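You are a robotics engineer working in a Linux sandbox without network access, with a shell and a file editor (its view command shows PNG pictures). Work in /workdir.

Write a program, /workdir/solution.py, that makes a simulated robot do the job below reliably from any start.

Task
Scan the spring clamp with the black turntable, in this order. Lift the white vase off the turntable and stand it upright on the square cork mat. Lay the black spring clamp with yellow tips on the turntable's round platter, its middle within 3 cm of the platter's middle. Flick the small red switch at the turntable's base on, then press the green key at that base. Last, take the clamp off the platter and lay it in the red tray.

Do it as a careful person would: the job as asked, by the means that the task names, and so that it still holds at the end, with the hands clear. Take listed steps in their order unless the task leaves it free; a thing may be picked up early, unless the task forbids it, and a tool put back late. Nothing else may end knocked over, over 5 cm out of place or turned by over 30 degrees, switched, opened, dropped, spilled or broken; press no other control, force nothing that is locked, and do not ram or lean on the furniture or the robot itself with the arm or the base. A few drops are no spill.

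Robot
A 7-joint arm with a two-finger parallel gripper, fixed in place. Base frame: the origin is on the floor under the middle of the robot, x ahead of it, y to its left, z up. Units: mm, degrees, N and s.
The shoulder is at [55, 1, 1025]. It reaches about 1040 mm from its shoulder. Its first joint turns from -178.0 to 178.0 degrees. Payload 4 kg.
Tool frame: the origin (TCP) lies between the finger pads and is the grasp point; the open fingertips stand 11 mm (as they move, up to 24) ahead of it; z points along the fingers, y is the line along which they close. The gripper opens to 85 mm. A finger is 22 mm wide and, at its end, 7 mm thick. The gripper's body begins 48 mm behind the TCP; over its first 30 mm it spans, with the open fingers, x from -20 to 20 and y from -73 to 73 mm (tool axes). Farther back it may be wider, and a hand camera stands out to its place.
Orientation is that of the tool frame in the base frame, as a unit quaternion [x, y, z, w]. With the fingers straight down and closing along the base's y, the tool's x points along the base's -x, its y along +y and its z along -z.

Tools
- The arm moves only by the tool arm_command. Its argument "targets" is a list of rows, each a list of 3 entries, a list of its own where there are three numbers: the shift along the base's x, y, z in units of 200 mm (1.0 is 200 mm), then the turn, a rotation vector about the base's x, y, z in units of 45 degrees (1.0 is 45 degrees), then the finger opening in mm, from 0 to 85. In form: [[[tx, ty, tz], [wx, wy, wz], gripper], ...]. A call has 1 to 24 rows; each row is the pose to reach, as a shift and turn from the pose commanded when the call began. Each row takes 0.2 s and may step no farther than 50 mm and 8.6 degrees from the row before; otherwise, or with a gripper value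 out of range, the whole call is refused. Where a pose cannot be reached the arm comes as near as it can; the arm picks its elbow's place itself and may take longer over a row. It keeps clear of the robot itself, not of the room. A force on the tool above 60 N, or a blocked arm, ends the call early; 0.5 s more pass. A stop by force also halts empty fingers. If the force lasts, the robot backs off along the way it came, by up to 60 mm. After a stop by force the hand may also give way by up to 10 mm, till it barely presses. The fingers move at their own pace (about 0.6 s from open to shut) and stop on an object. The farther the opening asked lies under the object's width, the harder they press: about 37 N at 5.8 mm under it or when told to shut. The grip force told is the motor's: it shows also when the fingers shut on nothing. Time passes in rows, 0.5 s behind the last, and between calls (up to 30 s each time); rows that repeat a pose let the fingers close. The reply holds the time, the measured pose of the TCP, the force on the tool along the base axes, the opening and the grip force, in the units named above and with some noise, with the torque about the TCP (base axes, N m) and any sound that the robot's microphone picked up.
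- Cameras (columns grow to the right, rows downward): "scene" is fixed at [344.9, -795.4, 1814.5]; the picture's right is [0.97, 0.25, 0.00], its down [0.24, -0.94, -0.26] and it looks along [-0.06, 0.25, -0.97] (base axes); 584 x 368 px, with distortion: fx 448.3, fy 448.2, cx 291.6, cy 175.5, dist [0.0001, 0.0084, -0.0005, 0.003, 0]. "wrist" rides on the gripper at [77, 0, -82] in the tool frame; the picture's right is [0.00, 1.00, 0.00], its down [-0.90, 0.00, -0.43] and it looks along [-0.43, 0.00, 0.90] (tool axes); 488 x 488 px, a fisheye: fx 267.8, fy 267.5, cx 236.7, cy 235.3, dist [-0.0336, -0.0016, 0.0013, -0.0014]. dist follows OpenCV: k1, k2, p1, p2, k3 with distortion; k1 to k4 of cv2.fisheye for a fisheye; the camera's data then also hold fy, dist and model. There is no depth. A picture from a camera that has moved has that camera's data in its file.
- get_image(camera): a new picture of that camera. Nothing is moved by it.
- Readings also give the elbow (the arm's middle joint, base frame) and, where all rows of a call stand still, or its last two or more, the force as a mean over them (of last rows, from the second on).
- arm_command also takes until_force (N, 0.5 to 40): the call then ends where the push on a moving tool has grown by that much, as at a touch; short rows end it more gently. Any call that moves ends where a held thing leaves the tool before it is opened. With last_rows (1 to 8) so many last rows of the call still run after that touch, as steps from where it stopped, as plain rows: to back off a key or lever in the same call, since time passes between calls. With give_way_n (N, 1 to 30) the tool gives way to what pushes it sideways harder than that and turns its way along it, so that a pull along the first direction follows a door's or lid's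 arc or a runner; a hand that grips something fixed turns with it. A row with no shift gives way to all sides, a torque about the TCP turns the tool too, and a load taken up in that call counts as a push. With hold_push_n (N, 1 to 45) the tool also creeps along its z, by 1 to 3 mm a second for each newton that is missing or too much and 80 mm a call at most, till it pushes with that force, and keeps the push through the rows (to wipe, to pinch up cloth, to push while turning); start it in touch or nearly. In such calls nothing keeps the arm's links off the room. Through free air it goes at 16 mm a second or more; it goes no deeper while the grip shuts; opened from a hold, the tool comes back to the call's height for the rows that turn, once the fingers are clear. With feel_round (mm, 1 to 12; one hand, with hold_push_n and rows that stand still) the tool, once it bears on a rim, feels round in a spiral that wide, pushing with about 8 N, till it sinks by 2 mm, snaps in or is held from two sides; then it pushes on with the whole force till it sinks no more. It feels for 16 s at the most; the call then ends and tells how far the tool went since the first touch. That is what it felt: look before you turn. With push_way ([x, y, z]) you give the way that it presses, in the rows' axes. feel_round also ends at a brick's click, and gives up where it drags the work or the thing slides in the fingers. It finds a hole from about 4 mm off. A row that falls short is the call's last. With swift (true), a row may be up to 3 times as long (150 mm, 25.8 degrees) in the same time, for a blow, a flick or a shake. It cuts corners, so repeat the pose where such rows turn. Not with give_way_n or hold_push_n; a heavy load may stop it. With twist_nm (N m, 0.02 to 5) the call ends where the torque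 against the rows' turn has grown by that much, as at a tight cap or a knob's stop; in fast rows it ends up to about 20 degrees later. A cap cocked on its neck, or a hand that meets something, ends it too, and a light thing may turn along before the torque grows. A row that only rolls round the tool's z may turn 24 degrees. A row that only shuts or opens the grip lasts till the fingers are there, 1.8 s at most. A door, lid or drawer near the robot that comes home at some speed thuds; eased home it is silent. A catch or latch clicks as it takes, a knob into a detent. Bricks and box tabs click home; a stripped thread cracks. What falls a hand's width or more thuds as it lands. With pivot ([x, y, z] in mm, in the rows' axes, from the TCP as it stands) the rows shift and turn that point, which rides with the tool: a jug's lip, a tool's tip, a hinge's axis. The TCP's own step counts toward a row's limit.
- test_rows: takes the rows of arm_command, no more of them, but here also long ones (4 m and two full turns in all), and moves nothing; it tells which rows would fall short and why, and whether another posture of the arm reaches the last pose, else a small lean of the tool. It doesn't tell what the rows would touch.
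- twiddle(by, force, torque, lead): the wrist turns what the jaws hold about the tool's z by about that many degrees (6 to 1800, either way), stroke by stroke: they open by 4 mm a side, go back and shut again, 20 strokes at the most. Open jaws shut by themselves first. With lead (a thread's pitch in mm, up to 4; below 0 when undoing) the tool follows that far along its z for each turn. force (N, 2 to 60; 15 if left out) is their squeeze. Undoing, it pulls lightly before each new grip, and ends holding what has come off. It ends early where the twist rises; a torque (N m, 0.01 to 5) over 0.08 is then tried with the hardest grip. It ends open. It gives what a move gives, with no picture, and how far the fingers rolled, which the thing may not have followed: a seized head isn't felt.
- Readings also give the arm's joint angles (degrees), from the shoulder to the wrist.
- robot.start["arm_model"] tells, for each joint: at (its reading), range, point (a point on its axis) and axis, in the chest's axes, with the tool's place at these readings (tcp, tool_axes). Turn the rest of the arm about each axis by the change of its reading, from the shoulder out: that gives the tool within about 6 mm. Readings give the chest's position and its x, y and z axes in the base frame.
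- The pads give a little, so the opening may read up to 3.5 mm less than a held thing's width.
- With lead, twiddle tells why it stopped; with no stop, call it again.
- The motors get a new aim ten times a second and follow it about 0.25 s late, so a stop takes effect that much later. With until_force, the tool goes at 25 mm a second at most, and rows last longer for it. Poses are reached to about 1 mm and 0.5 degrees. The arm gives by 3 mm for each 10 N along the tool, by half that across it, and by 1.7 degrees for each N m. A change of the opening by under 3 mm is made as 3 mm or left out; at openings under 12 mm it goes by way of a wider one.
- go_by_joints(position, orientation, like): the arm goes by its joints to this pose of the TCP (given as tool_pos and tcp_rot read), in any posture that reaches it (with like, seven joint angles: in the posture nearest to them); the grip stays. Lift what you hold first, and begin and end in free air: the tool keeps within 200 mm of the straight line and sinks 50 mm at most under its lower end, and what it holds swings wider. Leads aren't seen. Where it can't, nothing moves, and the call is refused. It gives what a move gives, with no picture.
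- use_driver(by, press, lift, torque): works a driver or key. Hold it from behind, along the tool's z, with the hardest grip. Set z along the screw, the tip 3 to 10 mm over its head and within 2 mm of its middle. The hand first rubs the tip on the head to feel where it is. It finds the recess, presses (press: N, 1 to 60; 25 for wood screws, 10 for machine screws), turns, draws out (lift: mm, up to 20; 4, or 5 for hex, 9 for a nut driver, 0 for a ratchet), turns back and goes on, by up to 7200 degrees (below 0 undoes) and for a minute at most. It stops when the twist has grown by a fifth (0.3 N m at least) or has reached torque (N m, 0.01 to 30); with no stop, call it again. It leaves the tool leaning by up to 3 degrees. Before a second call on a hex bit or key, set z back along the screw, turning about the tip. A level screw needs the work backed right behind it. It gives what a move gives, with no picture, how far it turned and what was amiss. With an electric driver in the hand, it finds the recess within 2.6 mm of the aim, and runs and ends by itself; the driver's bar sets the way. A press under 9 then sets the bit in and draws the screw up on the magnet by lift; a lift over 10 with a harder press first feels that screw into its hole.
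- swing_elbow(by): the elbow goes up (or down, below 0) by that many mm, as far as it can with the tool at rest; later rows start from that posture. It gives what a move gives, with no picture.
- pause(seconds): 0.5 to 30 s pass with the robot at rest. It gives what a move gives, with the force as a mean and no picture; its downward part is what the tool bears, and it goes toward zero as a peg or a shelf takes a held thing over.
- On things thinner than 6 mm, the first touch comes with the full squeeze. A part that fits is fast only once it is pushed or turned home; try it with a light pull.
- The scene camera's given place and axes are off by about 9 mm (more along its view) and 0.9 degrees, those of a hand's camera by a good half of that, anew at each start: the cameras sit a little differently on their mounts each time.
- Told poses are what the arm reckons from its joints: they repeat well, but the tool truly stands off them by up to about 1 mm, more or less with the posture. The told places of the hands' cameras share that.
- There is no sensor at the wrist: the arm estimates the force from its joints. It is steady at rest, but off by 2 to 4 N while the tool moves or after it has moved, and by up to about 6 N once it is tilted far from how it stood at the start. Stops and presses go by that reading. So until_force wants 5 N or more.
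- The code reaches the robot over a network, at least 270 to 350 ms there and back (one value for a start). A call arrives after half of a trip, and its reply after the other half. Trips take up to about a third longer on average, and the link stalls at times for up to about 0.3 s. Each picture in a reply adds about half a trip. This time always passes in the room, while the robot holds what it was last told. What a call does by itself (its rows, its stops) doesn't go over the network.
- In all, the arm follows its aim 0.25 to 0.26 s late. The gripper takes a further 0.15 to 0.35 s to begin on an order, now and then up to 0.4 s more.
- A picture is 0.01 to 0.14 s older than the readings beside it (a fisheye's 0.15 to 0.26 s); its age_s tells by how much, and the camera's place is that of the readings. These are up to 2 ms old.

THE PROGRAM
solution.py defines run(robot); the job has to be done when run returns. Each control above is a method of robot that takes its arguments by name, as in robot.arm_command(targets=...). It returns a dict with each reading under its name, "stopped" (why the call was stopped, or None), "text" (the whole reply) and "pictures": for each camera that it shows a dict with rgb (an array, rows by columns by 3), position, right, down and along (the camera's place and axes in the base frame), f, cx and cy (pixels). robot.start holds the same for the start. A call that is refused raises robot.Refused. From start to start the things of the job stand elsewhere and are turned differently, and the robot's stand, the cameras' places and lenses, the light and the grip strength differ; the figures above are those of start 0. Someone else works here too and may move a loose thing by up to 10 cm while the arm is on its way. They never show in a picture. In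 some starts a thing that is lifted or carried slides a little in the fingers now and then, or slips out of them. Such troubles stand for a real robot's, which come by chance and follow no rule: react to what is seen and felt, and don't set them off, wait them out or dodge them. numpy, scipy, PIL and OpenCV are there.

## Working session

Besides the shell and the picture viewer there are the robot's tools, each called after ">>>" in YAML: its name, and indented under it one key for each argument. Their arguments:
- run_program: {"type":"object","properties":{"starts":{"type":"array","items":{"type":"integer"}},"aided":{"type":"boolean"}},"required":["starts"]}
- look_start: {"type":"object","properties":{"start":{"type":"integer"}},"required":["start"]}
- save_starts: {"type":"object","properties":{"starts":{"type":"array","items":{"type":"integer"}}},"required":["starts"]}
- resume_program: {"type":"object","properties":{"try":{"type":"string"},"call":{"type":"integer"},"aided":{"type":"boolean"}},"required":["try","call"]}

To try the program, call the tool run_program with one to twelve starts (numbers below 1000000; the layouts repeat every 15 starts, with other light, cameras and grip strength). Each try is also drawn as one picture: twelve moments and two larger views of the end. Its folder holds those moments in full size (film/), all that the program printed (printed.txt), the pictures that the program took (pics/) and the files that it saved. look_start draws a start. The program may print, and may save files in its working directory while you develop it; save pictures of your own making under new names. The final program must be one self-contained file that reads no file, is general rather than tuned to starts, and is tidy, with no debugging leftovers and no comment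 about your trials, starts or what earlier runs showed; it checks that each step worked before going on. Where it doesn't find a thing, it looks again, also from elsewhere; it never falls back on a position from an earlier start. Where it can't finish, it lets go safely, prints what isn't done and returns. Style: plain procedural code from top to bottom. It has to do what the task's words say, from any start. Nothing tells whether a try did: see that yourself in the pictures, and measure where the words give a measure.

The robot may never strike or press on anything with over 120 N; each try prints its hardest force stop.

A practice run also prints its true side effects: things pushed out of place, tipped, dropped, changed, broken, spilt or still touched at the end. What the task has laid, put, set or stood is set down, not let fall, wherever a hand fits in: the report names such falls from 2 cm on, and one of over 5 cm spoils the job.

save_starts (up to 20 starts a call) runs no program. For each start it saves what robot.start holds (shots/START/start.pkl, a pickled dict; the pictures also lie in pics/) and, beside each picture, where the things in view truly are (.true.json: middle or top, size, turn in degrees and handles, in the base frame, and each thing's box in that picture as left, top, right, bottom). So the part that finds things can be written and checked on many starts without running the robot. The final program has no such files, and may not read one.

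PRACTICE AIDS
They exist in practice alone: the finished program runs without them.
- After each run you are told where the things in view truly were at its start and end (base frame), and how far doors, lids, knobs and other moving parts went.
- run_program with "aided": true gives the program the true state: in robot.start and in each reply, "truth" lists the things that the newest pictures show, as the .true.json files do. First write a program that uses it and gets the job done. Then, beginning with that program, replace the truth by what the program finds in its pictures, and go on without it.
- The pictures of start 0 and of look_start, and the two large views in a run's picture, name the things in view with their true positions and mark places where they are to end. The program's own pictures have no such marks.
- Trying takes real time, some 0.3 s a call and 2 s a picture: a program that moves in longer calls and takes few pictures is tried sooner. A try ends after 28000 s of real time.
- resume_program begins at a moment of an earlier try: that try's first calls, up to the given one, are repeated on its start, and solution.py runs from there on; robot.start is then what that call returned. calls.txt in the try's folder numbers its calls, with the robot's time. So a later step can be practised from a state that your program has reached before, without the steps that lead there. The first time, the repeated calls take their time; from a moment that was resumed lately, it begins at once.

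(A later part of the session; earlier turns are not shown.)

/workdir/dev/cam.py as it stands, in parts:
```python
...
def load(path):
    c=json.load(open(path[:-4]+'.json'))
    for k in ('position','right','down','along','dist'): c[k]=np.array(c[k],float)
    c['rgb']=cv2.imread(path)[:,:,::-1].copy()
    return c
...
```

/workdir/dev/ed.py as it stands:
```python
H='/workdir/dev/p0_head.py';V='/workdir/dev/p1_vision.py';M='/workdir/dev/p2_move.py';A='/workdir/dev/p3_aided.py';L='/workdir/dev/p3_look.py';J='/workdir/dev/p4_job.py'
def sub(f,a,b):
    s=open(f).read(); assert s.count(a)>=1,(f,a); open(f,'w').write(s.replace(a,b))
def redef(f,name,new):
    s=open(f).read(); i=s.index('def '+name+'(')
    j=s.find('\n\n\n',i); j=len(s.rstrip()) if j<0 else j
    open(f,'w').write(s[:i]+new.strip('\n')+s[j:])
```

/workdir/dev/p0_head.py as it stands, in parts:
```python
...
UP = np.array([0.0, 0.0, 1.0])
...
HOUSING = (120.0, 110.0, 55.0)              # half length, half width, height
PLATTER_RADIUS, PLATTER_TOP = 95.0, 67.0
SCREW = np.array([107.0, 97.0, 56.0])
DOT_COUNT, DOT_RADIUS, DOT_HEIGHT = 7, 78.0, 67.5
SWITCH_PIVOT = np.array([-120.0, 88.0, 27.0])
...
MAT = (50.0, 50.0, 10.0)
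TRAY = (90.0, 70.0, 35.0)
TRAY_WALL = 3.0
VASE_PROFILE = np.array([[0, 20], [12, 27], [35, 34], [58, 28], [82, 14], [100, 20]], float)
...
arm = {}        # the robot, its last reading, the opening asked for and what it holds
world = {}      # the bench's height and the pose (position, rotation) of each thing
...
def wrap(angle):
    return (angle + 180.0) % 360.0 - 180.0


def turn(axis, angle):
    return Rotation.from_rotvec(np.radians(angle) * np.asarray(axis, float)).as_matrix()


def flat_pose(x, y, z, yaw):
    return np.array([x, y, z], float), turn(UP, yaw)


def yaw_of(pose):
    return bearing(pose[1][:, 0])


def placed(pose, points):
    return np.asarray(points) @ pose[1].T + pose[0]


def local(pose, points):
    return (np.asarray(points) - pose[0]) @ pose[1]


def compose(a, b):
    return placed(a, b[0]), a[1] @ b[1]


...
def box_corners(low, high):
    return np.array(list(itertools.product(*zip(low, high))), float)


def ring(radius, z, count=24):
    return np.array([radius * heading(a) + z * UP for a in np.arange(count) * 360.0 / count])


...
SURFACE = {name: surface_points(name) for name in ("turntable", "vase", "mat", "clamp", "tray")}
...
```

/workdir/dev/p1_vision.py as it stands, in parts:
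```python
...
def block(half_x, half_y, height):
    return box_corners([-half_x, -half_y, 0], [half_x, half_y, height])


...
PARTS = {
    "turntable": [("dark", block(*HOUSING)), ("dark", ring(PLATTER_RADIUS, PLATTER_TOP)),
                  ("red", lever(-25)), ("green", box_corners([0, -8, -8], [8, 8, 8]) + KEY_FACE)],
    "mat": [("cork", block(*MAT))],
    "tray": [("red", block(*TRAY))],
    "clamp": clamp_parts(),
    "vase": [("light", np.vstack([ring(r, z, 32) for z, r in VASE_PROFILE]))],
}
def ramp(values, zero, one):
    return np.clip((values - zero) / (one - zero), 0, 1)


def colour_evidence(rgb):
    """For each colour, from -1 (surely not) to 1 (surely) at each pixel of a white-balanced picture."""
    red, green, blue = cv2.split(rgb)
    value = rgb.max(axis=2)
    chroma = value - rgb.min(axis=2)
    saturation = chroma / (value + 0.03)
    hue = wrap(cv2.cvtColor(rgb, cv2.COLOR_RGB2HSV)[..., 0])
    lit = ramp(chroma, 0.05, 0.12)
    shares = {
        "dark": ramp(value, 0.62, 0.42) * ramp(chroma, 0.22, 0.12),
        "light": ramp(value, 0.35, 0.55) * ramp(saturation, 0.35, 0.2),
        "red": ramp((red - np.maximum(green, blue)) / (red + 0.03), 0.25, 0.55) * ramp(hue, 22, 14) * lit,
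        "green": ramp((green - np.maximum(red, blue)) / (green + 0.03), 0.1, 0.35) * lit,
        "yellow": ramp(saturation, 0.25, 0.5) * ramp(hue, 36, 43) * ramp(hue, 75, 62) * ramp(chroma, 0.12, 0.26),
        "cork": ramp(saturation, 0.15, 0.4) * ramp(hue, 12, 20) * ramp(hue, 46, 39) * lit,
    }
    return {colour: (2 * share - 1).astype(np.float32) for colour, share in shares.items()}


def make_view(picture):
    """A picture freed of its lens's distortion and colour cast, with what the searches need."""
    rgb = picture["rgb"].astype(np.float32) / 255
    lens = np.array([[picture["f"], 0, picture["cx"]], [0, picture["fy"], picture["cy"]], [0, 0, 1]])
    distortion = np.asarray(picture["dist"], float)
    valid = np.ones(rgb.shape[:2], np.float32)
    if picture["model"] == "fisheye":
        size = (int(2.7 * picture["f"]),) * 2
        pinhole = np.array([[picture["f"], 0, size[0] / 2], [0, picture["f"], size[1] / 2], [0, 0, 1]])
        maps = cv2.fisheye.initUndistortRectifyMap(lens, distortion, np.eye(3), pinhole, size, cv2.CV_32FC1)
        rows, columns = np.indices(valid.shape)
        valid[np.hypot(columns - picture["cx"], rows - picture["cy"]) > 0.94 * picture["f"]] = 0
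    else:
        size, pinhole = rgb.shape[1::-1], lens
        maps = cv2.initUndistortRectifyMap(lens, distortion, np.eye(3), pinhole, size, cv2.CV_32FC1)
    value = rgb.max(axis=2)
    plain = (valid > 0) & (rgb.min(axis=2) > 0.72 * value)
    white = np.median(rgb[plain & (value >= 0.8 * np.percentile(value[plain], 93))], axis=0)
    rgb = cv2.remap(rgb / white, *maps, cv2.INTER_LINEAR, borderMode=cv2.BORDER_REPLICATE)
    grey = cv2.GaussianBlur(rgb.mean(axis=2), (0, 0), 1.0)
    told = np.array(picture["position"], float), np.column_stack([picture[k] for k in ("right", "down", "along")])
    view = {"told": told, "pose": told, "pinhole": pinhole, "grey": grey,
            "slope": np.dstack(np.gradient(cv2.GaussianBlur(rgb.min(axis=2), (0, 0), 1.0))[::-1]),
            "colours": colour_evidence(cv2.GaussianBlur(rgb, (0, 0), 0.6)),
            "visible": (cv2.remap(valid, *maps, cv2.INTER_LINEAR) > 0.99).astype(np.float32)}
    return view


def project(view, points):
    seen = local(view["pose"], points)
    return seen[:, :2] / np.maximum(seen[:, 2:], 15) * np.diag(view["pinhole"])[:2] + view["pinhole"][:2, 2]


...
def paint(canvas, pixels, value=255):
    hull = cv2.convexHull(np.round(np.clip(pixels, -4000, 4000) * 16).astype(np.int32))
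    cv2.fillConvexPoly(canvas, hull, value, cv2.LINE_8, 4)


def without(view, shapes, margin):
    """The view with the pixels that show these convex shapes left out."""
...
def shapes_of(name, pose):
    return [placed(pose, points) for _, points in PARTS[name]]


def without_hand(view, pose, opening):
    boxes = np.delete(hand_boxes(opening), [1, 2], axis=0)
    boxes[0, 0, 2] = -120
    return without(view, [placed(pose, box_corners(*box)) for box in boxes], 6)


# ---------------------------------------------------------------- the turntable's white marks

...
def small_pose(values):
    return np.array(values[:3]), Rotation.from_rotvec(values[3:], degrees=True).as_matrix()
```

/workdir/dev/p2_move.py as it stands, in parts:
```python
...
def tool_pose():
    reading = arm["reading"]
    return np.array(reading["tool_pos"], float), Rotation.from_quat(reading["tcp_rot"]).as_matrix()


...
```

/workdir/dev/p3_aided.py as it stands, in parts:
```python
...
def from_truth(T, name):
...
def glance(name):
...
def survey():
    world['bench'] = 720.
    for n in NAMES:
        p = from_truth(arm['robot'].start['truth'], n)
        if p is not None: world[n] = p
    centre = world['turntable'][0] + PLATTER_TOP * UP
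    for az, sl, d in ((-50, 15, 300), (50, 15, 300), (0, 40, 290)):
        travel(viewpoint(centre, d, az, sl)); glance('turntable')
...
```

View /tmp/all.png

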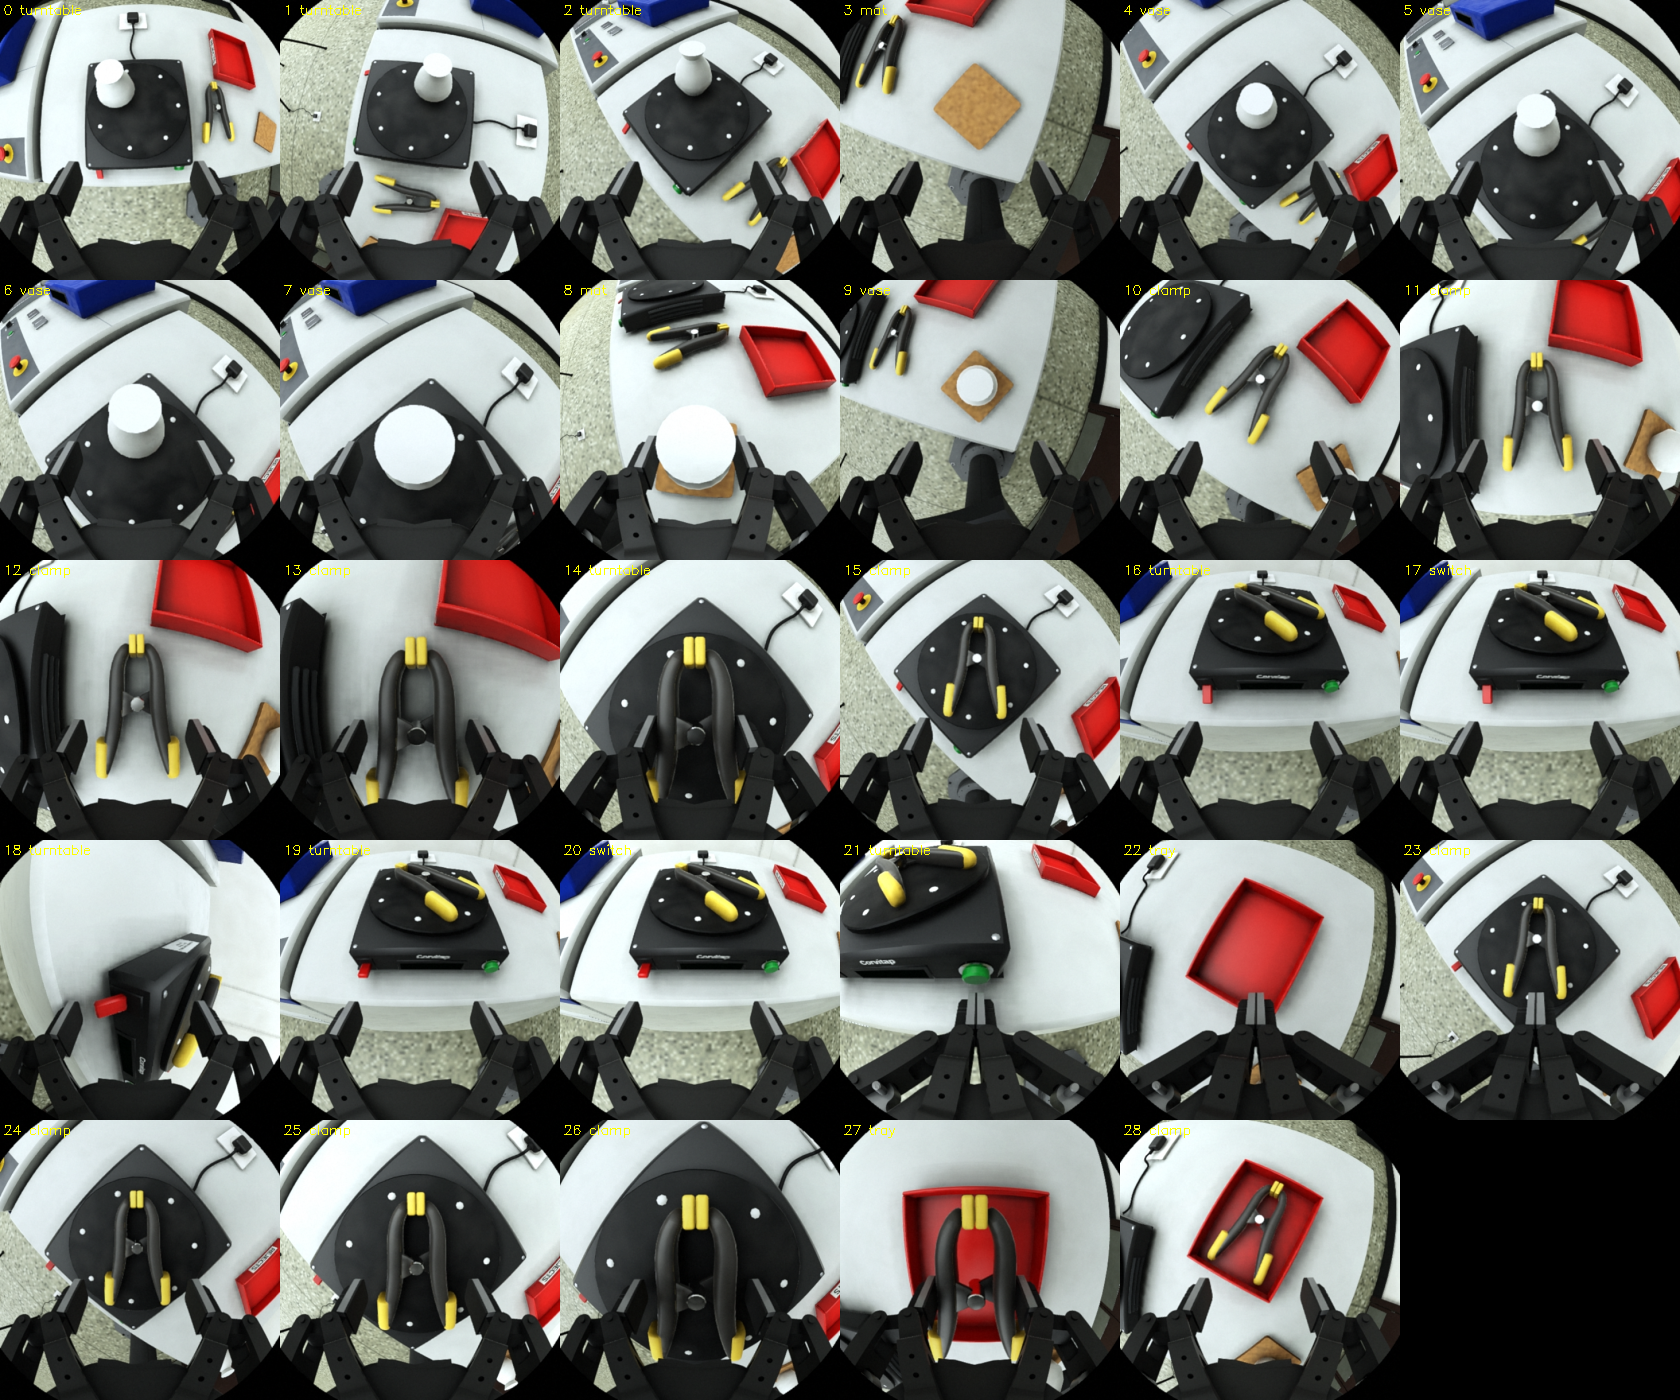

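```bash
cd /workdir; cat > /tmp/e1.py <<'E'
import sys; sys.path.insert(0,'/workdir/dev')
from ed import *
sub(H,'SCREW = np.array([107.0, 97.0, 56.0])','SCREW = np.array([109.3, 99.2, 54.7])')
sub(H,'7, 78.0, 67.5','7, 80.2, 67.5')
redef(V,'colour_evidence','''
def colour_evidence(rgb):
    """For each colour, how much each pixel of a white-balanced picture looks like it, from 0 to about 1."""
    red, green, blue = cv2.split(rgb)
    value = rgb.max(axis=2)
    chroma = value - rgb.min(axis=2)
    saturation = chroma / (value + 0.03)
    hue = wrap(cv2.cvtColor(rgb, cv2.COLOR_RGB2HSV)[..., 0])
    lit = ramp(chroma, 0.05, 0.12)
    return {
        "dark": ramp(value, 0.7, 0.25) * ramp(chroma, 0.3, 0.12),
        "white": 2 * rgb.min(axis=2),
        "red": ramp((red - np.maximum(green, blue)) / (red + 0.03), 0.15, 0.55) * ramp(hue, 22, 14) * lit,
        "green": ramp((green - np.maximum(red, blue)) / (green + 0.03), 0.1, 0.35) * lit,
        "yellow": ramp(saturation, 0.2, 0.5) * ramp(hue, 36, 43) * ramp(hue, 75, 62) * ramp(chroma, 0.1, 0.3),
        "cork": ramp(saturation, 0.15, 0.45) * ramp(hue, 12, 20) * ramp(hue, 46, 39) * lit,
    }
''')
sub(V,'''    grey = cv2.GaussianBlur(rgb.mean(axis=2), (0, 0), 1.0)
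''','')
sub(V,'''    view = {"told": told, "pose": told, "pinhole": pinhole, "grey": grey,
            "slope": np.dstack(np.gradient(cv2.GaussianBlur(rgb.min(axis=2), (0, 0), 1.0))[::-1]),
''','''    return {"told": told, "pose": told, "pinhole": pinhole,
            "grey": cv2.GaussianBlur(rgb.mean(axis=2), (0, 0), 1.0),
''')
sub(V,'''astype(np.float32)}
    return view
''','''astype(np.float32)}
''')
sub(V,'''    "vase": [("light", np.vstack([ring(r, z, 32) for z, r in VASE_PROFILE]))],''','''    "vase": [("white", np.vstack([ring(r, z, 32) for z, r in VASE_PROFILE[span]]))
             for span in (np.s_[:-1], np.s_[-2:])],''')
sub(V,'''# ---------------------------------------------------------------- the turntable's white marks''','''# ---------------------------------------------------------------- finding a thing in pictures

SYMMETRY = {"turntable": 360, "clamp": 360, "tray": 180, "mat": 90, "vase": 10}
# How far a fit may stray, in x, y, z and round them.
LEVEL = (40, 40, 0.01, 0.01, 0.01, 30)
ANY_HEIGHT = (40, 40, 20, 0.5, 0.5, 30)
ANY_POSE = (30, 30, 15, 12, 12, 20)


def sample(image, pixels):
    return cv2.remap(image, pixels.astype(np.float32), None, cv2.INTER_LINEAR)


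def rough_poses(view, name, centre, reach, count=5):
    """Likely poses of a thing that stands at the centre's height, from a top view of the picture."""
    cell, half = 4.0, 48
    offsets = np.arange(-reach // cell - half, reach // cell + half + 1) * cell
    grid = np.dstack([*np.meshgrid(offsets, offsets), np.zeros((len(offsets),) * 2)]) + centre
    yaws = np.arange(0, SYMMETRY[name], 10)
    scores = np.zeros((len(yaws), *grid.shape[:2]), np.float32)
    for colour in dict(PARTS[name]):
        parts = [points for shade, points in PARTS[name] if shade == colour]
        pixels = project(view, grid + np.vstack(parts)[:, 2].mean() * UP)
        evidence = sample((view["colours"][colour] - 0.5) * view["visible"], pixels)
        for score, yaw in zip(scores, yaws):
            inside = np.zeros((2 * half + 1,) * 2, np.uint8)
            for points in parts:
                paint(inside, (points @ turn(UP, yaw).T)[:, :2] / cell + half, 1)
            around = cv2.dilate(inside, np.ones((9, 9))) - cv2.dilate(inside, np.ones((3, 3)))
            weight = min(inside.sum() / 80, 1)
            score += weight * cv2.filter2D(evidence, -1, inside / inside.sum() - around / around.sum())
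    scores[:, np.linalg.norm(grid - centre, axis=2) > reach] = -9
    poses = []
    for _ in range(count):
        layer, row, column = np.unravel_index(scores.argmax(), scores.shape)
        poses.append(flat_pose(*grid[row, column], yaws[layer]))
        alike = np.abs(wrap((yaws - yaws[layer]) * 360 / SYMMETRY[name])) * SYMMETRY[name] / 360 < 35
        scores[alike, max(row - 6, 0):row + 7, max(column - 6, 0):column + 7] = -9
    return poses


def outline_points(view, parts, pose):
    """Points along the picture's outline of some convex parts, in their frame, and its normals there."""
    covered = np.zeros(view["grey"].shape, np.uint8)
    points, normals = [], []
    for corners in parts:
        pixels = np.clip(project(view, placed(pose, corners)), -4000, 4000)
        paint(covered, pixels)
        loop = cv2.convexHull(pixels.astype(np.float32), returnPoints=False).ravel()
        loop = np.append(loop, loop[0])
        sides = np.diff(pixels[loop], axis=0)
        ends = np.append(0, np.cumsum(np.linalg.norm(sides, axis=1) + 1e-6))
        count = int(np.clip(ends[-1] / 3, 8, 160))
        stations = (np.arange(count) + 0.5) * ends[-1] / count
        side = np.searchsorted(ends, stations) - 1
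        points.append(np.column_stack([np.interp(stations, ends, axis) for axis in corners[loop].T]))
        normals.append(sides[side, ::-1] * [1, -1] / np.diff(ends)[side, None])
    points, normals = np.vstack(points), np.vstack(normals)
    outer = sample(covered, (project(view, placed(pose, points)) + 2 * normals)[None])[0] < 128
    return points[outer], normals[outer]


def trace_edges(view, name, pose, span):
    """Seek the edge of each colour across the thing's expected outline, within so many steps of it."""
    traces = []
    for colour in dict(PARTS[name]):
        points, normals = outline_points(view, [p for shade, p in PARTS[name] if shade == colour], pose)
        pixels = project(view, placed(pose, points))
        depth = np.maximum(local(view["pose"], placed(pose, points))[:, 2:], 40)
        step = np.maximum(0.8 * view["pinhole"][0, 0] / depth, 1)
        offsets = np.arange(-span - 3, span + 4)
        lines = pixels[:, None] + (step * normals)[:, None] * offsets[:, None]
        profile, shown = (sample(image, lines) for image in (view["colours"][colour], view["visible"]))
        drop = (profile[:, :-4] + profile[:, 1:-3] - profile[:, 3:-1] - profile[:, 4:]) / 2
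        drop *= np.minimum(shown[:, :-4], shown[:, 4:]) > 0.99
        before, peak, after = drop[:, :-2], drop[:, 1:-1], drop[:, 2:]
        appeal = np.sqrt(np.maximum(peak, 0)) * (peak >= np.maximum(before, after)) / (1 + (offsets[3:-3] / span) ** 2)
        best = np.arange(len(points)), appeal.argmax(axis=1)
        offset = best[1] - span + (after - before)[best] / (2 * np.maximum(2 * peak - before - after, 1e-3)[best])
        seen = shown[:, span:span + 7].min(axis=1) > 0.99
        found = (appeal[best] > 0) & (peak[best] > (0.08 if colour == "white" else 0.25))
        traces.append({"view": view, "points": points[found], "across": (normals / step)[found],
                       "edges": (pixels + offset[:, None] * step * normals)[found],
                       "total": len(points), "seen": seen.sum(), "matched": (seen & found & (np.abs(offset) < 2)).sum()})
    return traces


def nudged(pose, values):
    shift, rotation = small_pose(values)
    return pose[0] + shift, rotation @ pose[1]


def fit_outline(views, name, start, freedom):
    """Move a thing's pose till its outline lies on the edges in the pictures."""
    def errors(values):
        pose = nudged(start, values * freedom)
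        return np.concatenate([((project(t["view"], placed(pose, t["points"])) - t["edges"]) * t["across"]).sum(axis=1)
                               for t in traces] + [values])

    values = np.zeros(6)
    for span in (14, 10, 6, 4, 3):
        traces = [t for view in views for t in trace_edges(view, name, nudged(start, values * freedom), span)]
        values = least_squares(errors, values, loss="cauchy", f_scale=span / 4, max_nfev=12).x
    return nudged(start, values * freedom)


def agreement(view, name, pose):
    """How much of the main colour's outline is in sight, how much of that is met, and a mark for all colours."""
    traces = trace_edges(view, name, pose, 3)
    main = traces[0]
    return (main["seen"] / main["total"], main["matched"] / max(main["seen"], 1),
            sum(t["matched"] / (t["total"] + 20) for t in traces))


# ---------------------------------------------------------------- the turntable's white marks''')
sub(V,'''    return seen[:, :2] / np.maximum(seen[:, 2:], 15)''','''    return seen[..., :2] / np.maximum(seen[..., 2:], 15)''')
E
python /tmp/e1.py
cat > dev/mk.sh <<'E'
cd /workdir/dev; cat p0_head.py p1_vision.py p2_move.py p3_aided.py p4_job.py > S.py
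E
sh dev/mk.sh
cat > /tmp/sc.py <<'E'
import sys,pickle,json,time,numpy as np,cv2
sys.path.insert(0,'/workdir/dev'); import S
for s in range(20):
    d=pickle.load(open(f'/workdir/shots/{s}/start.pkl','rb')); T=json.load(open(f'/workdir/shots/{s}/pics/000_scene.true.json'))['things']
    v=S.make_view(d['pictures']['scene']); out=[]; t0=time.time(); S.world.clear()
    for n in ('turntable','tray','mat','clamp','vase'):
        tr=S.from_truth(T,n)
        if n=='vase': c,r=tt[0]+67*S.UP,110
        else: c,r=np.array([0,0,720.]),1050
        res=[]
        for p in S.rough_poses(v,n,c,r):
            p=S.fit_outline([v],n,p,S.LEVEL); res.append((S.agreement(v,n,p),p))
        k=max(range(len(res)),key=lambda i:res[i][0][2]); a,p=res[k]
        if n=='turntable': tt=p
        per=S.SYMMETRY[n]
        far=[x[0] for x in res if np.linalg.norm(x[1][0]-p[0])>60]
        out.append('%s#%d %2.0f %4.0f q%.2f/%.2f/%.2f(%.2f)'%(n[:2],k,np.linalg.norm(p[0]-tr[0]),(S.yaw_of(p)-S.yaw_of(tr)+per/2)%per-per/2,*a,max([x[1] for x in far]+[0])))
    print(s,' '.join(out),round(time.time()-t0,1))
E
python /tmp/sc.py
```

```text
0 tu#0  9    0 q1.00/0.99/1.21(0.00) tr#0  4    1 q1.00/1.00/0.83(0.00) ma#0  9    1 q1.00/0.98/0.71(0.00) cl#0  9    0 q1.00/1.00/1.10(0.67) va#2  9    3 q1.00/1.00/0.67(0.43) 4.0
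1 tu#0  7   -0 q1.00/1.00/1.28(0.00) tr#0  7    0 q1.00/1.00/0.80(0.00) ma#0  9    0 q1.00/1.00/0.71(0.00) cl#0  6    1 q1.00/0.75/0.91(0.44) va#0  8   -5 q1.00/1.00/0.62(0.00) 3.9
2 tu#0 22   -0 q1.00/0.97/1.42(0.00) tr#0 22   -1 q1.00/1.00/0.79(0.00) ma#0 21   -0 q1.00/1.00/0.69(0.00) cl#0 23   -1 q1.00/0.97/1.04(0.63) va#0 20   -2 q1.00/1.00/0.64(0.00) 3.7
3 tu#0 11   -1 q1.00/0.93/1.26(0.00) tr#0 13   -0 q1.00/1.00/0.80(0.00) ma#0 16   -1 q1.00/1.00/0.70(0.00) cl#0 14   -0 q1.00/1.00/1.15(0.74) va#0 11    0 q1.00/1.00/0.61(0.16) 3.7
4 tu#0  6   -0 q0.86/0.54/0.87(0.00) tr#0  6    0 q1.00/0.83/0.69(0.00) ma#0  1   -0 q1.00/0.97/0.72(0.00) cl#2  5   -1 q1.00/0.85/0.94(0.54) va#0  4   -2 q1.00/1.00/0.66(0.23) 3.6
5 tu#0  6    0 q1.00/0.81/1.28(0.00) tr#0  4    1 q1.00/0.84/0.65(0.00) ma#0  7    1 q1.00/1.00/0.67(0.00) cl#0  8    0 q1.00/0.94/0.94(0.53) va#0  3    0 q1.00/1.00/0.61(0.55) 3.5
6 tu#0 11    0 q1.00/0.96/1.41(0.00) tr#0  9    1 q1.00/1.00/0.81(0.00) ma#0 10    0 q1.00/1.00/0.71(0.00) cl#0 11    0 q1.00/1.00/1.11(0.29) va#0  8   -1 q1.00/1.00/0.63(0.00) 3.6
7 tu#0 16    1 q1.00/0.98/1.29(0.00) tr#0 21    0 q1.00/1.00/0.81(0.00) ma#0 22    0 q1.00/1.00/0.71(0.00) cl#0 25    0 q1.00/0.82/0.96(0.39) va#2 15    2 q1.00/1.00/0.62(0.58) 3.6
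8 tu#0 14    1 q1.00/0.91/1.38(0.00) tr#0 14    1 q1.00/1.00/0.80(0.00) ma#0 12    1 q1.00/1.00/0.71(0.00) cl#0  9    0 q1.00/0.95/0.98(0.68) va#0 14    2 q1.00/1.00/0.62(0.19) 3.7
9 tu#0 19   -2 q1.00/0.79/1.15(0.00) tr#0 16   -2 q1.00/1.00/0.78(0.00) ma#0 23   -2 q1.00/1.00/0.68(0.00) cl#0 19   -1 q1.00/0.94/1.01(0.56) va#0 19    1 q1.00/0.89/0.51(0.15) 3.7
10 tu#0 16   -0 q1.00/0.99/1.41(0.00) tr#0 12    1 q1.00/1.00/0.79(0.00) ma#0 15    0 q1.00/1.00/0.69(0.00) cl#0 17    0 q1.00/0.91/1.14(0.40) va#0 15    4 q1.00/1.00/0.62(0.21) 3.6
11 tu#0 17   -1 q1.00/0.69/1.07(0.00) tr#0 18   -0 q1.00/0.85/0.66(0.00) ma#0 18   -0 q1.00/1.00/0.68(0.00) cl#0 18   -0 q1.00/0.91/1.03(0.69) va#0 16    1 q1.00/1.00/0.57(0.35) 3.7
12 tu#0 10   -0 q1.00/0.93/1.42(0.00) tr#0 13   -0 q1.00/0.86/0.68(0.00) ma#0  8   -1 q1.00/1.00/0.70(0.00) cl#0 10   -0 q1.00/0.90/0.96(0.55) va#0 10   -2 q1.00/1.00/0.63(0.41) 3.6
13 tu#0 16    0 q1.00/0.92/1.19(0.00) tr#0 16    1 q1.00/1.00/0.83(0.00) ma#0 18    0 q1.00/0.98/0.71(0.00) cl#3 20   -0 q1.00/0.83/0.98(0.61) va#0 15    1 q1.00/0.97/0.62(0.37) 3.7
14 tu#0 17   -0 q1.00/0.84/1.03(0.00) tr#0  3    1 q1.00/1.00/0.79(0.00) ma#0  8    1 q1.00/0.98/0.70(0.00) cl#0  8    1 q1.00/0.97/1.02(0.66) va#0  8   -3 q1.00/1.00/0.60(0.21) 3.6
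15 tu#0  9   -0 q1.00/0.84/1.12(0.00) tr#0  8   -0 q1.00/1.00/0.78(0.00) ma#0 12   -0 q1.00/0.98/0.66(0.00) cl#0 11   -1 q1.00/0.94/1.11(0.67) va#0 13    3 q1.00/1.00/0.57(0.14) 3.5
16 tu#0  8   -0 q1.00/0.96/1.26(0.00) tr#0  8    0 q1.00/1.00/0.82(0.00) ma#0  7   -0 q1.00/0.98/0.70(0.00) cl#1  5   -1 q1.00/0.85/1.01(0.37) va#3  7    2 q1.00/1.00/0.65(0.60) 3.5
17 tu#2 17   -0 q1.00/0.63/1.13(0.00) tr#1 22   -0 q1.00/0.69/0.55(0.00) ma#0 16   -0 q1.00/1.00/0.70(0.00) cl#0 18   -0 q1.00/0.92/0.96(0.68) va#2 21    2 q1.00/1.00/0.62(0.15) 3.5
18 tu#0  3    0 q1.00/0.84/1.08(0.00) tr#0  5    0 q1.00/1.00/0.81(0.00) ma#0  5    0 q1.00/1.00/0.70(0.00) cl#0  4   -0 q1.00/0.97/1.08(0.11) va#0  6   -3 q1.00/1.00/0.62(0.18) 3.5
19 tu#0 19   -0 q0.99/0.95/1.46(0.00) tr#0 18    0 q1.00/0.85/0.69(0.00) ma#0 18   -0 q1.00/1.00/0.72(0.00) cl#0 18   -1 q1.00/0.93/0.99(0.69) va#0 18    5 q1.00/1.00/0.62(0.44) 3.4
```

```bash
cd /workdir; cat > dev/p3_look.py <<'E'


# ---------------------------------------------------------------- looking

def look(camera):
    view = make_view(arm["robot"].get_image(camera=camera)["pictures"][camera])
    if camera == "scene":
        return view
    view["pose"] = compose(view["told"], arm["camera error"])
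    return without_hand(view, tool_pose(), arm["reading"]["width"])


def clear_sight(view, name):
    """The view less the vase and the clamp, which may stand in front of the thing sought."""
    others = [other for other in ("vase", "clamp") if other != name and other in world]
    return without(view, [shape for other in others for shape in shapes_of(other, world[other])], 3)


def support_heights(name):
    rises = {"vase": (PLATTER_TOP, MAT[2], 0), "clamp": (0, PLATTER_TOP)}.get(name, (0,))
    return world["bench"] + np.array(rises, float)


def resting(name, pose):
    """The pose laid level on the surface that lies under it."""
    rise = 0.0
    for support, (half_x, half_y, top) in (("mat", MAT), ("tray", (*TRAY[:2], TRAY_WALL)), ("turntable", HOUSING)):
        if name in ("vase", "clamp") and support in world:
            x, y = np.abs(local(world[support], pose[0])[:2])
            if x < half_x and y < half_y:
                rise = PLATTER_TOP if support == "turntable" and np.hypot(x, y) < PLATTER_RADIUS + 5 else top
    return flat_pose(*pose[0][:2], world["bench"] + rise, yaw_of(pose))


def best_fit(views, name, starts, freedom):
    """The fit that the pictures bear out best, or None if they bear out none."""
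    best = 0, None
    for start in starts:
        pose = fit_outline(views, name, start, freedom)
        in_sight, met, marks = np.transpose([agreement(view, name, pose) for view in views])
        if in_sight.min() > 0.2 and met.min() > 0.6 and marks.sum() > best[0]:
            best = marks.sum(), pose
    return best[1]


def search(view, name, centre, reach):
    return [pose for height in support_heights(name)
            for pose in rough_poses(view, name, np.append(centre[:2], height), reach)]
E
cat > dev/replay.py <<'E'
"""Shared helpers for replaying dumps."""
import sys,pickle,glob,time,numpy as np,cv2
sys.path.insert(0,'/workdir/dev'); import S
exec(open('/workdir/dev/p3_look.py').read().split('def glance(')[0].split('def survey(')[0],S.__dict__)
CAL=pickle.load(open('/tmp/cal.pkl','rb'))
def frames(r):
    D=pickle.load(open(r+'/dump.pkl','rb')); S.world.clear(); S.world['bench']=720.
    for i,d in enumerate(D):
        if d['cam']['model']!='fisheye': continue
        for n in S.NAMES:
            p=S.from_truth(d['truth'],n)
            if p is not None: S.world[n]=p
        v=S.make_view(d['cam']); v['pose']=S.compose(v['told'],S.small_pose(CAL[r]))
        yield i,d,S.without_hand(v,d['tool'],d['width'])
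def overlay(d,v,items,crop=None):
    im=np.dstack([np.clip(v['grey'],0,1)**0.7*255]*3).astype(np.uint8); im[v['visible']==0,0]=120
    im=cv2.resize(im,None,fx=2,fy=2,interpolation=cv2.INTER_CUBIC)
    for n,p in items:
        for c in dict(S.PARTS[n]):
            pts,_=S.outline_points(v,[q for s,q in S.PARTS[n] if s==c],p)
            for u in S.project(v,S.placed(p,pts)): cv2.circle(im,tuple(int(x) for x in np.round((2*u+0.5)*4)),4,(0,0,255) if c==S.PARTS[n][0][0] else (0,255,0),-1,8,2)
    u=2*S.project(v,S.placed(items[0][1],S.SURFACE[items[0][0]])); c=np.clip((u.min(0)+u.max(0))/2,0,1400); h=int(min(max((u.max(0)-u.min(0)).max()/2+20,60),600))
    im=cv2.getRectSubPix(im,(2*h,2*h),tuple(map(float,c)))
    return cv2.resize(im,(crop or 440,)*2,interpolation=cv2.INTER_AREA if 2*h>440 else cv2.INTER_CUBIC)
def sheet(ims,cols,out='/tmp/all.png'):
    while len(ims)%cols: ims.append(ims[0]*0)
    cv2.imwrite(out,np.vstack([np.hstack(ims[i:i+cols]) for i in range(0,len(ims),cols)]))
E
cat > /tmp/r1.py <<'E'
import sys; sys.path.insert(0,'/workdir/dev')
from replay import *
ims=[]
r=sys.argv[1]
for i,d,v in frames(r):
    n=d['tag']
    if n=='switch': continue
    tr=S.world[n]; v=S.clear_sight(v,n)
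    p=S.fit_outline([v],n,S.resting(n,S.nudged(tr,[3,-3,0,0,0,2])),S.LEVEL); per=S.SYMMETRY[n]
    print(i,n,S.local(tr,p[0]).round(1),round((S.yaw_of(p)-S.yaw_of(tr)+per/2)%per-per/2,1),np.round(S.agreement(v,n,p),2))
    if i in map(int,sys.argv[2:]): ims.append(overlay(d,v,[(n,p)]))
if ims: sheet(ims,4)
E
python /tmp/r1.py runs/007_start2 2 4 5 7 8 9 10 13 14 16 26 27
```

```text
0 turntable [ 0.7 -2.7 -0. ] -0.3 [0.89 0.52 0.92]
1 turntable [-2.3 -1.  -0. ] 0.3 [0.86 0.48 0.47]
2 turntable [ 0.4 -2.8  0. ] -0.3 [0.88 0.48 0.87]
3 mat [-0.6  0.4 -0. ] -0.2 [1.   0.96 0.85]
4 vase [-1.   0.2  0. ] -4.5 [1.   1.   0.81]
5 vase [-0.8 -0.5  0. ] 1.5 [1.   1.   0.84]
6 vase [-1.  -0.5  0. ] 2.1 [1.   1.   0.87]
7 vase [-0.9 -0.3 -0. ] -4.3 [1.   0.97 0.87]
8 mat [-0.6 -0.3 -0. ] -0.4 [0.32 0.94 0.27]
9 vase [ 0.   0.9 -0. ] 1.4 [1.  1.  0.8]
10 clamp [-0.1  1.1  0. ] -0.3 [1.   0.65 0.88]
11 clamp [0.7 1.  0. ] -0.3 [1.   0.54 0.73]
12 clamp [7.2 0.5 0. ] -0.3 [1.   0.5  0.75]
13 clamp [6.2 2.7 0. ] -2.9 [0.46 0.42 0.46]
14 turntable [-4.1 -3.8 -0. ] 0.1 [0.57 0.82 0.42]
15 clamp [-1.2 -0.7  0. ] -0.0 [1.   0.48 0.48]
16 turntable [ 1.7 -3.8 -0. ] -1.9 [0.88 0.35 0.92]
18 turntable [-3.8 -2.8  0. ] -1.1 [0.4  0.47 0.91]
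19 turntable [ 2.4 -4.5 -0. ] -0.6 [0.88 0.48 0.65]
21 turntable [ 2.3  1.4 -0. ] -0.3 [0.46 0.65 0.74]
22 tray [ 0.7 -0.1 -0. ] -0.4 [0.9  0.99 0.79]
23 clamp [-1.3 -0.7  0. ] 0.2 [1.   0.45 0.44]
24 clamp [ 1.1 -0.5  0. ] 0.0 [1.   0.57 0.54]
25 clamp [ 1.1 -0.9  0. ] 0.6 [1.   0.46 0.45]
26 clamp [ 0.3 -0.2  0. ] 0.4 [0.65 0.48 0.32]
27 tray [ 0.1 -0.3 -0. ] -0.3 [0.68 0.99 0.6 ]
28 clamp [ 0.6  1.5 -1. ] -0.9 [1.   0.63 0.85]
```

View /tmp/all.png

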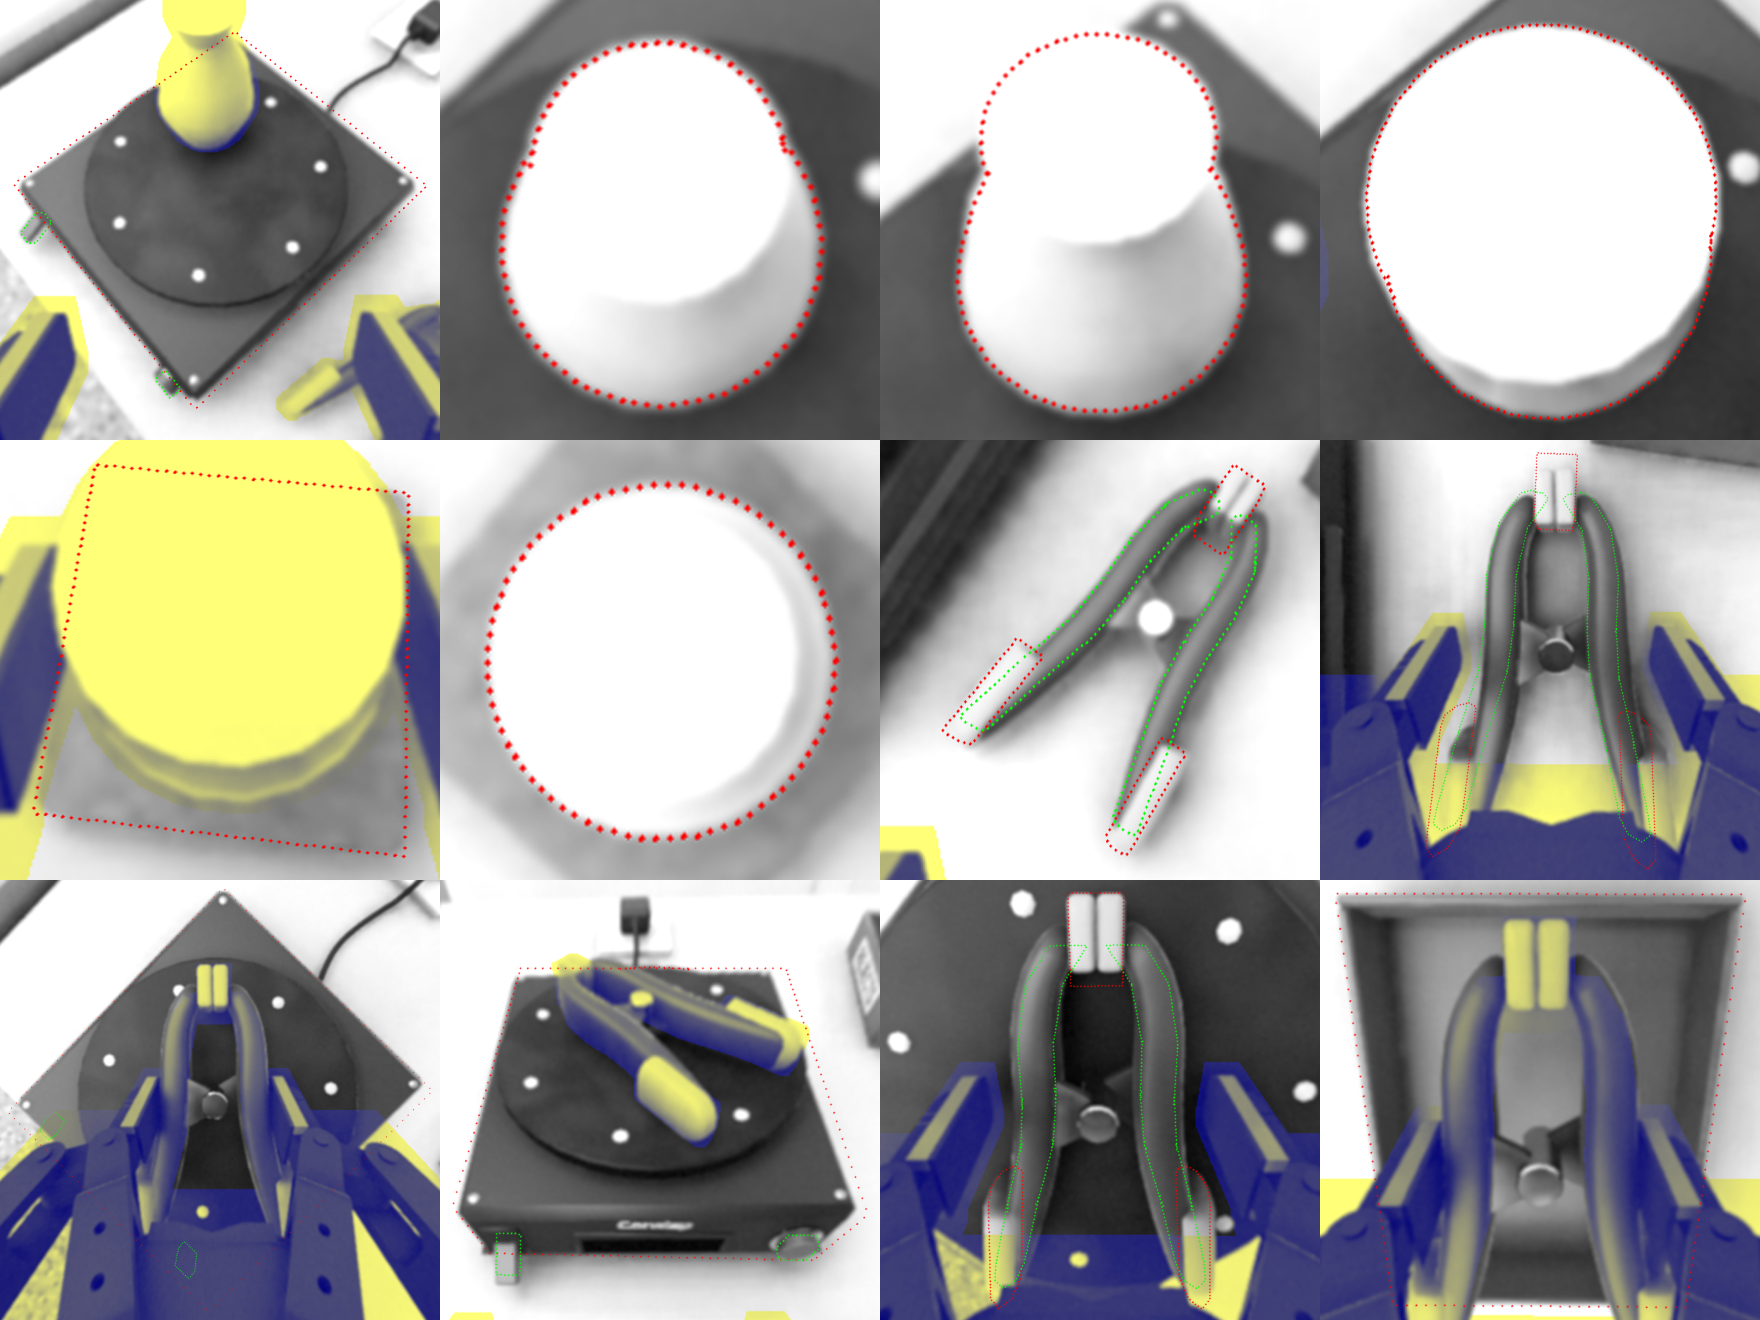

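```bash
cd /workdir; cat > /tmp/e2.py <<'E'
import sys; sys.path.insert(0,'/workdir/dev')
from ed import *
sub(V,'''ramp(hue, 75, 62) * ramp(chroma, 0.1, 0.3),''','''ramp(hue, 75, 62) * ramp(chroma, 0.07, 0.2),''')
sub(V,'''"yellow": ramp(saturation, 0.2, 0.5)''','''"yellow": ramp(saturation, 0.25, 0.5)''')
E
python /tmp/e2.py; sh dev/mk.sh
cat > /tmp/shape.py <<'E'
import sys; sys.path.insert(0,'/workdir/dev')
from replay import *
from scipy.optimize import least_squares
which=sys.argv[1]
def ball(c,r):
    return np.vstack([S.ring(np.cos(a),np.sin(a),8) for a in np.radians([-70,-35,0,35,70])])*r+c
def clamp(g):
    x0,x1,w,z0,z1, xa,ya,xb,yb,sl,sw,sh,sz, aw,ah,az=g[:16]; ys=g[16:]
    parts=[("yellow",S.box_corners([x0,-w,z0],[x1,w,z1]))]
    xs=[60,50,35,10,-12,-38,-66]
    for s in (1,-1):
        parts.append(("yellow",np.vstack([ball([xa,s*ya,sz],[sl,sw,sh]),ball([xb,s*yb,sz],[sl,sw,sh])])))
        for i in range(len(xs)-1):
            parts.append(("dark",np.vstack([ball([xs[j],s*ys[j],az],[aw,aw,ah]) for j in (i,i+1)])))
    return parts
def table(g):
    hx,hy,z0,z1,c,pr,pz,L,w,t,l0,ly,lz,kr,k0,ky,kz=g
    body=np.vstack([S.box_corners([-hx+c,-hy,z0],[hx-c,hy,z1]),S.box_corners([-hx,-hy+c,z0],[hx,hy-c,z1])])
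    lev=S.box_corners([-L,-w,-t],[l0,w,t])@S.turn([0,1,0],-25).T+[-120,ly,lz]
    key=np.vstack([S.ring(kr,z,12)[:,::-1] for z in (k0,-118)])+[0,ky,kz]
    return [("dark",body),("dark",S.ring(pr,pz)),("red",lev),("green",key)]
if which=='clamp': f=clamp; g=np.array([54,75,7,4,21, -36,36,-70,40,6,5,11,12, 6,10,12, 12,18,21,21,23,29,34.])
else: f=table; g=np.array([117,107,3,54,3,95,67, 25,6,4,0,88,27, 9,-130,-85,28.])
F=[]
for r in CAL:
    on=False
    for i,d,v in frames(r):
        if d['held'] and which=='clamp': continue
        if which=='clamp' and d['tag'] in('clamp',) or (which=='clamp' and d['tag']=='turntable'):
            p=S.resting('clamp',S.world['clamp'])
            if [t for t in d['truth'] if t['name']=='spring clamp' and t['tilt']<4] and np.linalg.norm(v['pose'][0]-p[0])<330: F.append((dict(S.clear_sight(v,which),colours={c:v['colours'][c] for c in('yellow','dark')}),p))
        if which=='turntable' and d['tag']=='turntable' and not d['held']:
            sw=[t['now'] for t in d['truth'] if 'switch' in t['name']]
            if sw and sw[0]<5: F.append((S.clear_sight(v,which),S.world[which]))
print(len(F))
def sd(pix,pts):
    h=cv2.convexHull(pix.astype(np.float32))[:,0].astype(float); e=np.roll(h,-1,0)-h; n=e[:,::-1]*[1,-1]/(np.linalg.norm(e,axis=1)[:,None]+1e-9)
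    return (pts@n.T-(h*n).sum(1)).max(1)
g0=g.copy()
for span in (8,5,4):
    S.PARTS[which]=f(g); E=[]
    for v,p in F:
        for c,t in zip(dict(S.PARTS[which]),S.trace_edges(v,which,p,span)):
            if len(t['edges']): E.append((v,p,c,t['edges'],np.linalg.norm(t['across'],axis=1)))
    def res(g):
        P=f(g); return np.concatenate([np.min([sd(S.project(v,S.placed(p,q)),e) for s,q in P if s==c],axis=0)*w for v,p,c,e,w in E]+[(g-g0)*0.5])
    s=least_squares(res,g,loss='cauchy',f_scale=1,diff_step=None,x_scale=1,max_nfev=8,jac=lambda g:(lambda r0:np.column_stack([(res(g+0.1*e)-r0)/0.1 for e in np.eye(len(g))]))(res(g))); g=s.x
    print(g.round(1).tolist(),np.median(abs(s.fun)).round(2))
E
(time python /tmp/shape.py clamp) 2>&1 | grep -v -e ^user -e ^sys & python /tmp/shape.py turntable; wait
```

```text
36
[120.1, 110.1, 7.3, 47.5, 6.0, 97.3, 67.3, 26.9, 7.1, 1.8, -0.9, 87.8, 28.1, 9.7, -129.7, -85.7, 26.8] 0.72
[120.2, 110.2, 7.5, 47.3, 6.3, 98.9, 66.5, 27.1, 7.7, 0.9, -0.7, 87.7, 28.3, 9.7, -129.8, -85.5, 27.0] 0.73
[120.2, 110.2, 7.4, 47.2, 6.3, 98.8, 66.4, 26.7, 6.8, 2.4, -0.9, 87.8, 28.0, 9.8, -129.7, -85.5, 26.9] 0.71
93
[57.1, 75.4, 8.0, 5.8, 25.0, -35.6, 38.2, -72.3, 40.5, 8.2, 6.8, 12.8, 13.0, 6.6, 11.8, 11.7, 14.5, 18.8, 21.3, 20.3, 23.5, 25.8, 37.8] 1.63
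[57.4, 75.3, 8.0, 6.3, 24.7, -35.5, 38.1, -72.1, 40.5, 7.9, 6.9, 12.9, 13.0, 6.8, 12.9, 11.0, 14.0, 18.8, 21.2, 20.5, 23.5, 26.1, 36.4] 1.41
[57.2, 75.4, 8.0, 7.1, 24.8, -34.6, 38.0, -73.1, 40.5, 6.8, 6.8, 12.8, 13.1, 6.8, 13.3, 10.8, 14.1, 18.7, 21.2, 20.5, 23.5, 26.1, 36.6] 1.34

real	1m1.102s
```

```bash
cd /workdir; python - <<'E'
s=open('/tmp/shape.py').read()
s=s.replace("g=np.array([54,75,7,4,21, -36,36,-70,40,6,5,11,12, 6,10,12, 12,18,21,21,23,29,34.])","g=np.array([57.2, 75.4, 8.0, 7.1, 24.8, -34.6, 38.0, -73.1, 40.5, 6.8, 6.8, 12.8, 13.1, 6.8, 12, 12, 14.1, 18.7, 21.2, 20.5, 23.5, 27, 36.6])")
s=s.replace("    S.PARTS[which]=f(g); E=[]\n","    S.PARTS[which]=f(g); E=[]\n    if which=='clamp':\n        F2=[(v,S.fit_outline([v],which,p,S.LEVEL)) for v,p in F]; o=np.array([[*S.local(a[1],b[1][0])[:2],S.wrap(S.yaw_of(b[1])-S.yaw_of(a[1]))] for a,b in zip(F,F2)]); print(np.median(o,0).round(2),o.std(0).round(2))\n    else: F2=F\n").replace("    for v,p in F:\n        for c,t","    for v,p in F2:\n        for c,t")
s=s.replace("hx,hy,z0,z1,c,pr,pz,L","hx,hy,z0,z1,c,pr,b,L").replace("S.box_corners([-hx,-hy+c,z0],[hx,hy-c,z1])])","S.box_corners([-hx,-hy+c,z0],[hx,hy-c,z1]),S.block(hx-b,hy-b,55)[1::2]])").replace("S.ring(pr,pz)","S.ring(pr,67)")
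s=s.replace("[117,107,3,54,3,95,67, 25,6,4,0,88,27, 9,-130,-85,28.]","[120,110,7,46,6,97,7, 26,7,3,0,88,27, 9.7,-130,-85,27.]")
s+='''
S.PARTS[which]=f(g)
sheet([overlay(None,v,[(which,p)]) for v,p in F2[::len(F2)//8][:8]],4,'/tmp/%s.png'%which)
'''
open('/tmp/shape.py','w').write(s)
E
python /tmp/shape.py clamp & python /tmp/shape.py turntable; wait; python -c "
import cv2,numpy as np
cv2.imwrite('/tmp/all.png',np.vstack([cv2.imread('/tmp/clamp.png'),cv2.imread('/tmp/turntable.png')[:440]]))"
```

```text
36
[120.2, 110.3, 7.4, 46.9, 6.5, 97.8, 8.2, 27.1, 7.3, 1.4, -0.9, 87.8, 28.3, 9.7, -129.7, -85.8, 26.9] 0.71
[120.3, 110.4, 7.6, 46.8, 6.5, 97.8, 8.0, 27.0, 7.4, 1.3, -0.7, 87.8, 28.2, 9.7, -129.7, -85.6, 26.9] 0.71
[120.3, 110.4, 7.8, 46.8, 6.5, 97.8, 8.0, 27.0, 7.4, 1.3, -0.8, 87.8, 28.2, 9.8, -129.7, -85.5, 26.9] 0.7
93
[ 0.29 -0.38 -0.1 ] [1.37 2.79 1.15]
[57.0, 75.7, 7.9, 7.2, 24.4, -36.0, 38.1, -71.9, 40.5, 8.5, 6.7, 13.0, 13.2, 7.2, 12.7, 11.0, 14.3, 18.4, 20.6, 21.4, 23.4, 27.6, 37.2] 0.79
[ 0.34 -0.48 -0.12] [1.45 2.88 1.22]
[57.0, 75.8, 7.9, 7.2, 24.1, -36.2, 38.0, -71.7, 40.5, 8.6, 6.6, 13.1, 13.4, 7.3, 12.8, 10.7, 14.2, 18.3, 20.5, 21.6, 23.4, 27.9, 37.3] 0.68
[ 0.36 -0.51 -0.09] [1.6  3.13 1.47]
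[57.0, 75.8, 8.0, 7.3, 24.0, -36.2, 37.9, -71.6, 40.5, 8.4, 6.6, 13.1, 13.4, 7.4, 13.0, 10.5, 14.2, 18.3, 20.5, 21.7, 23.4, 28.1, 37.3] 0.63
```

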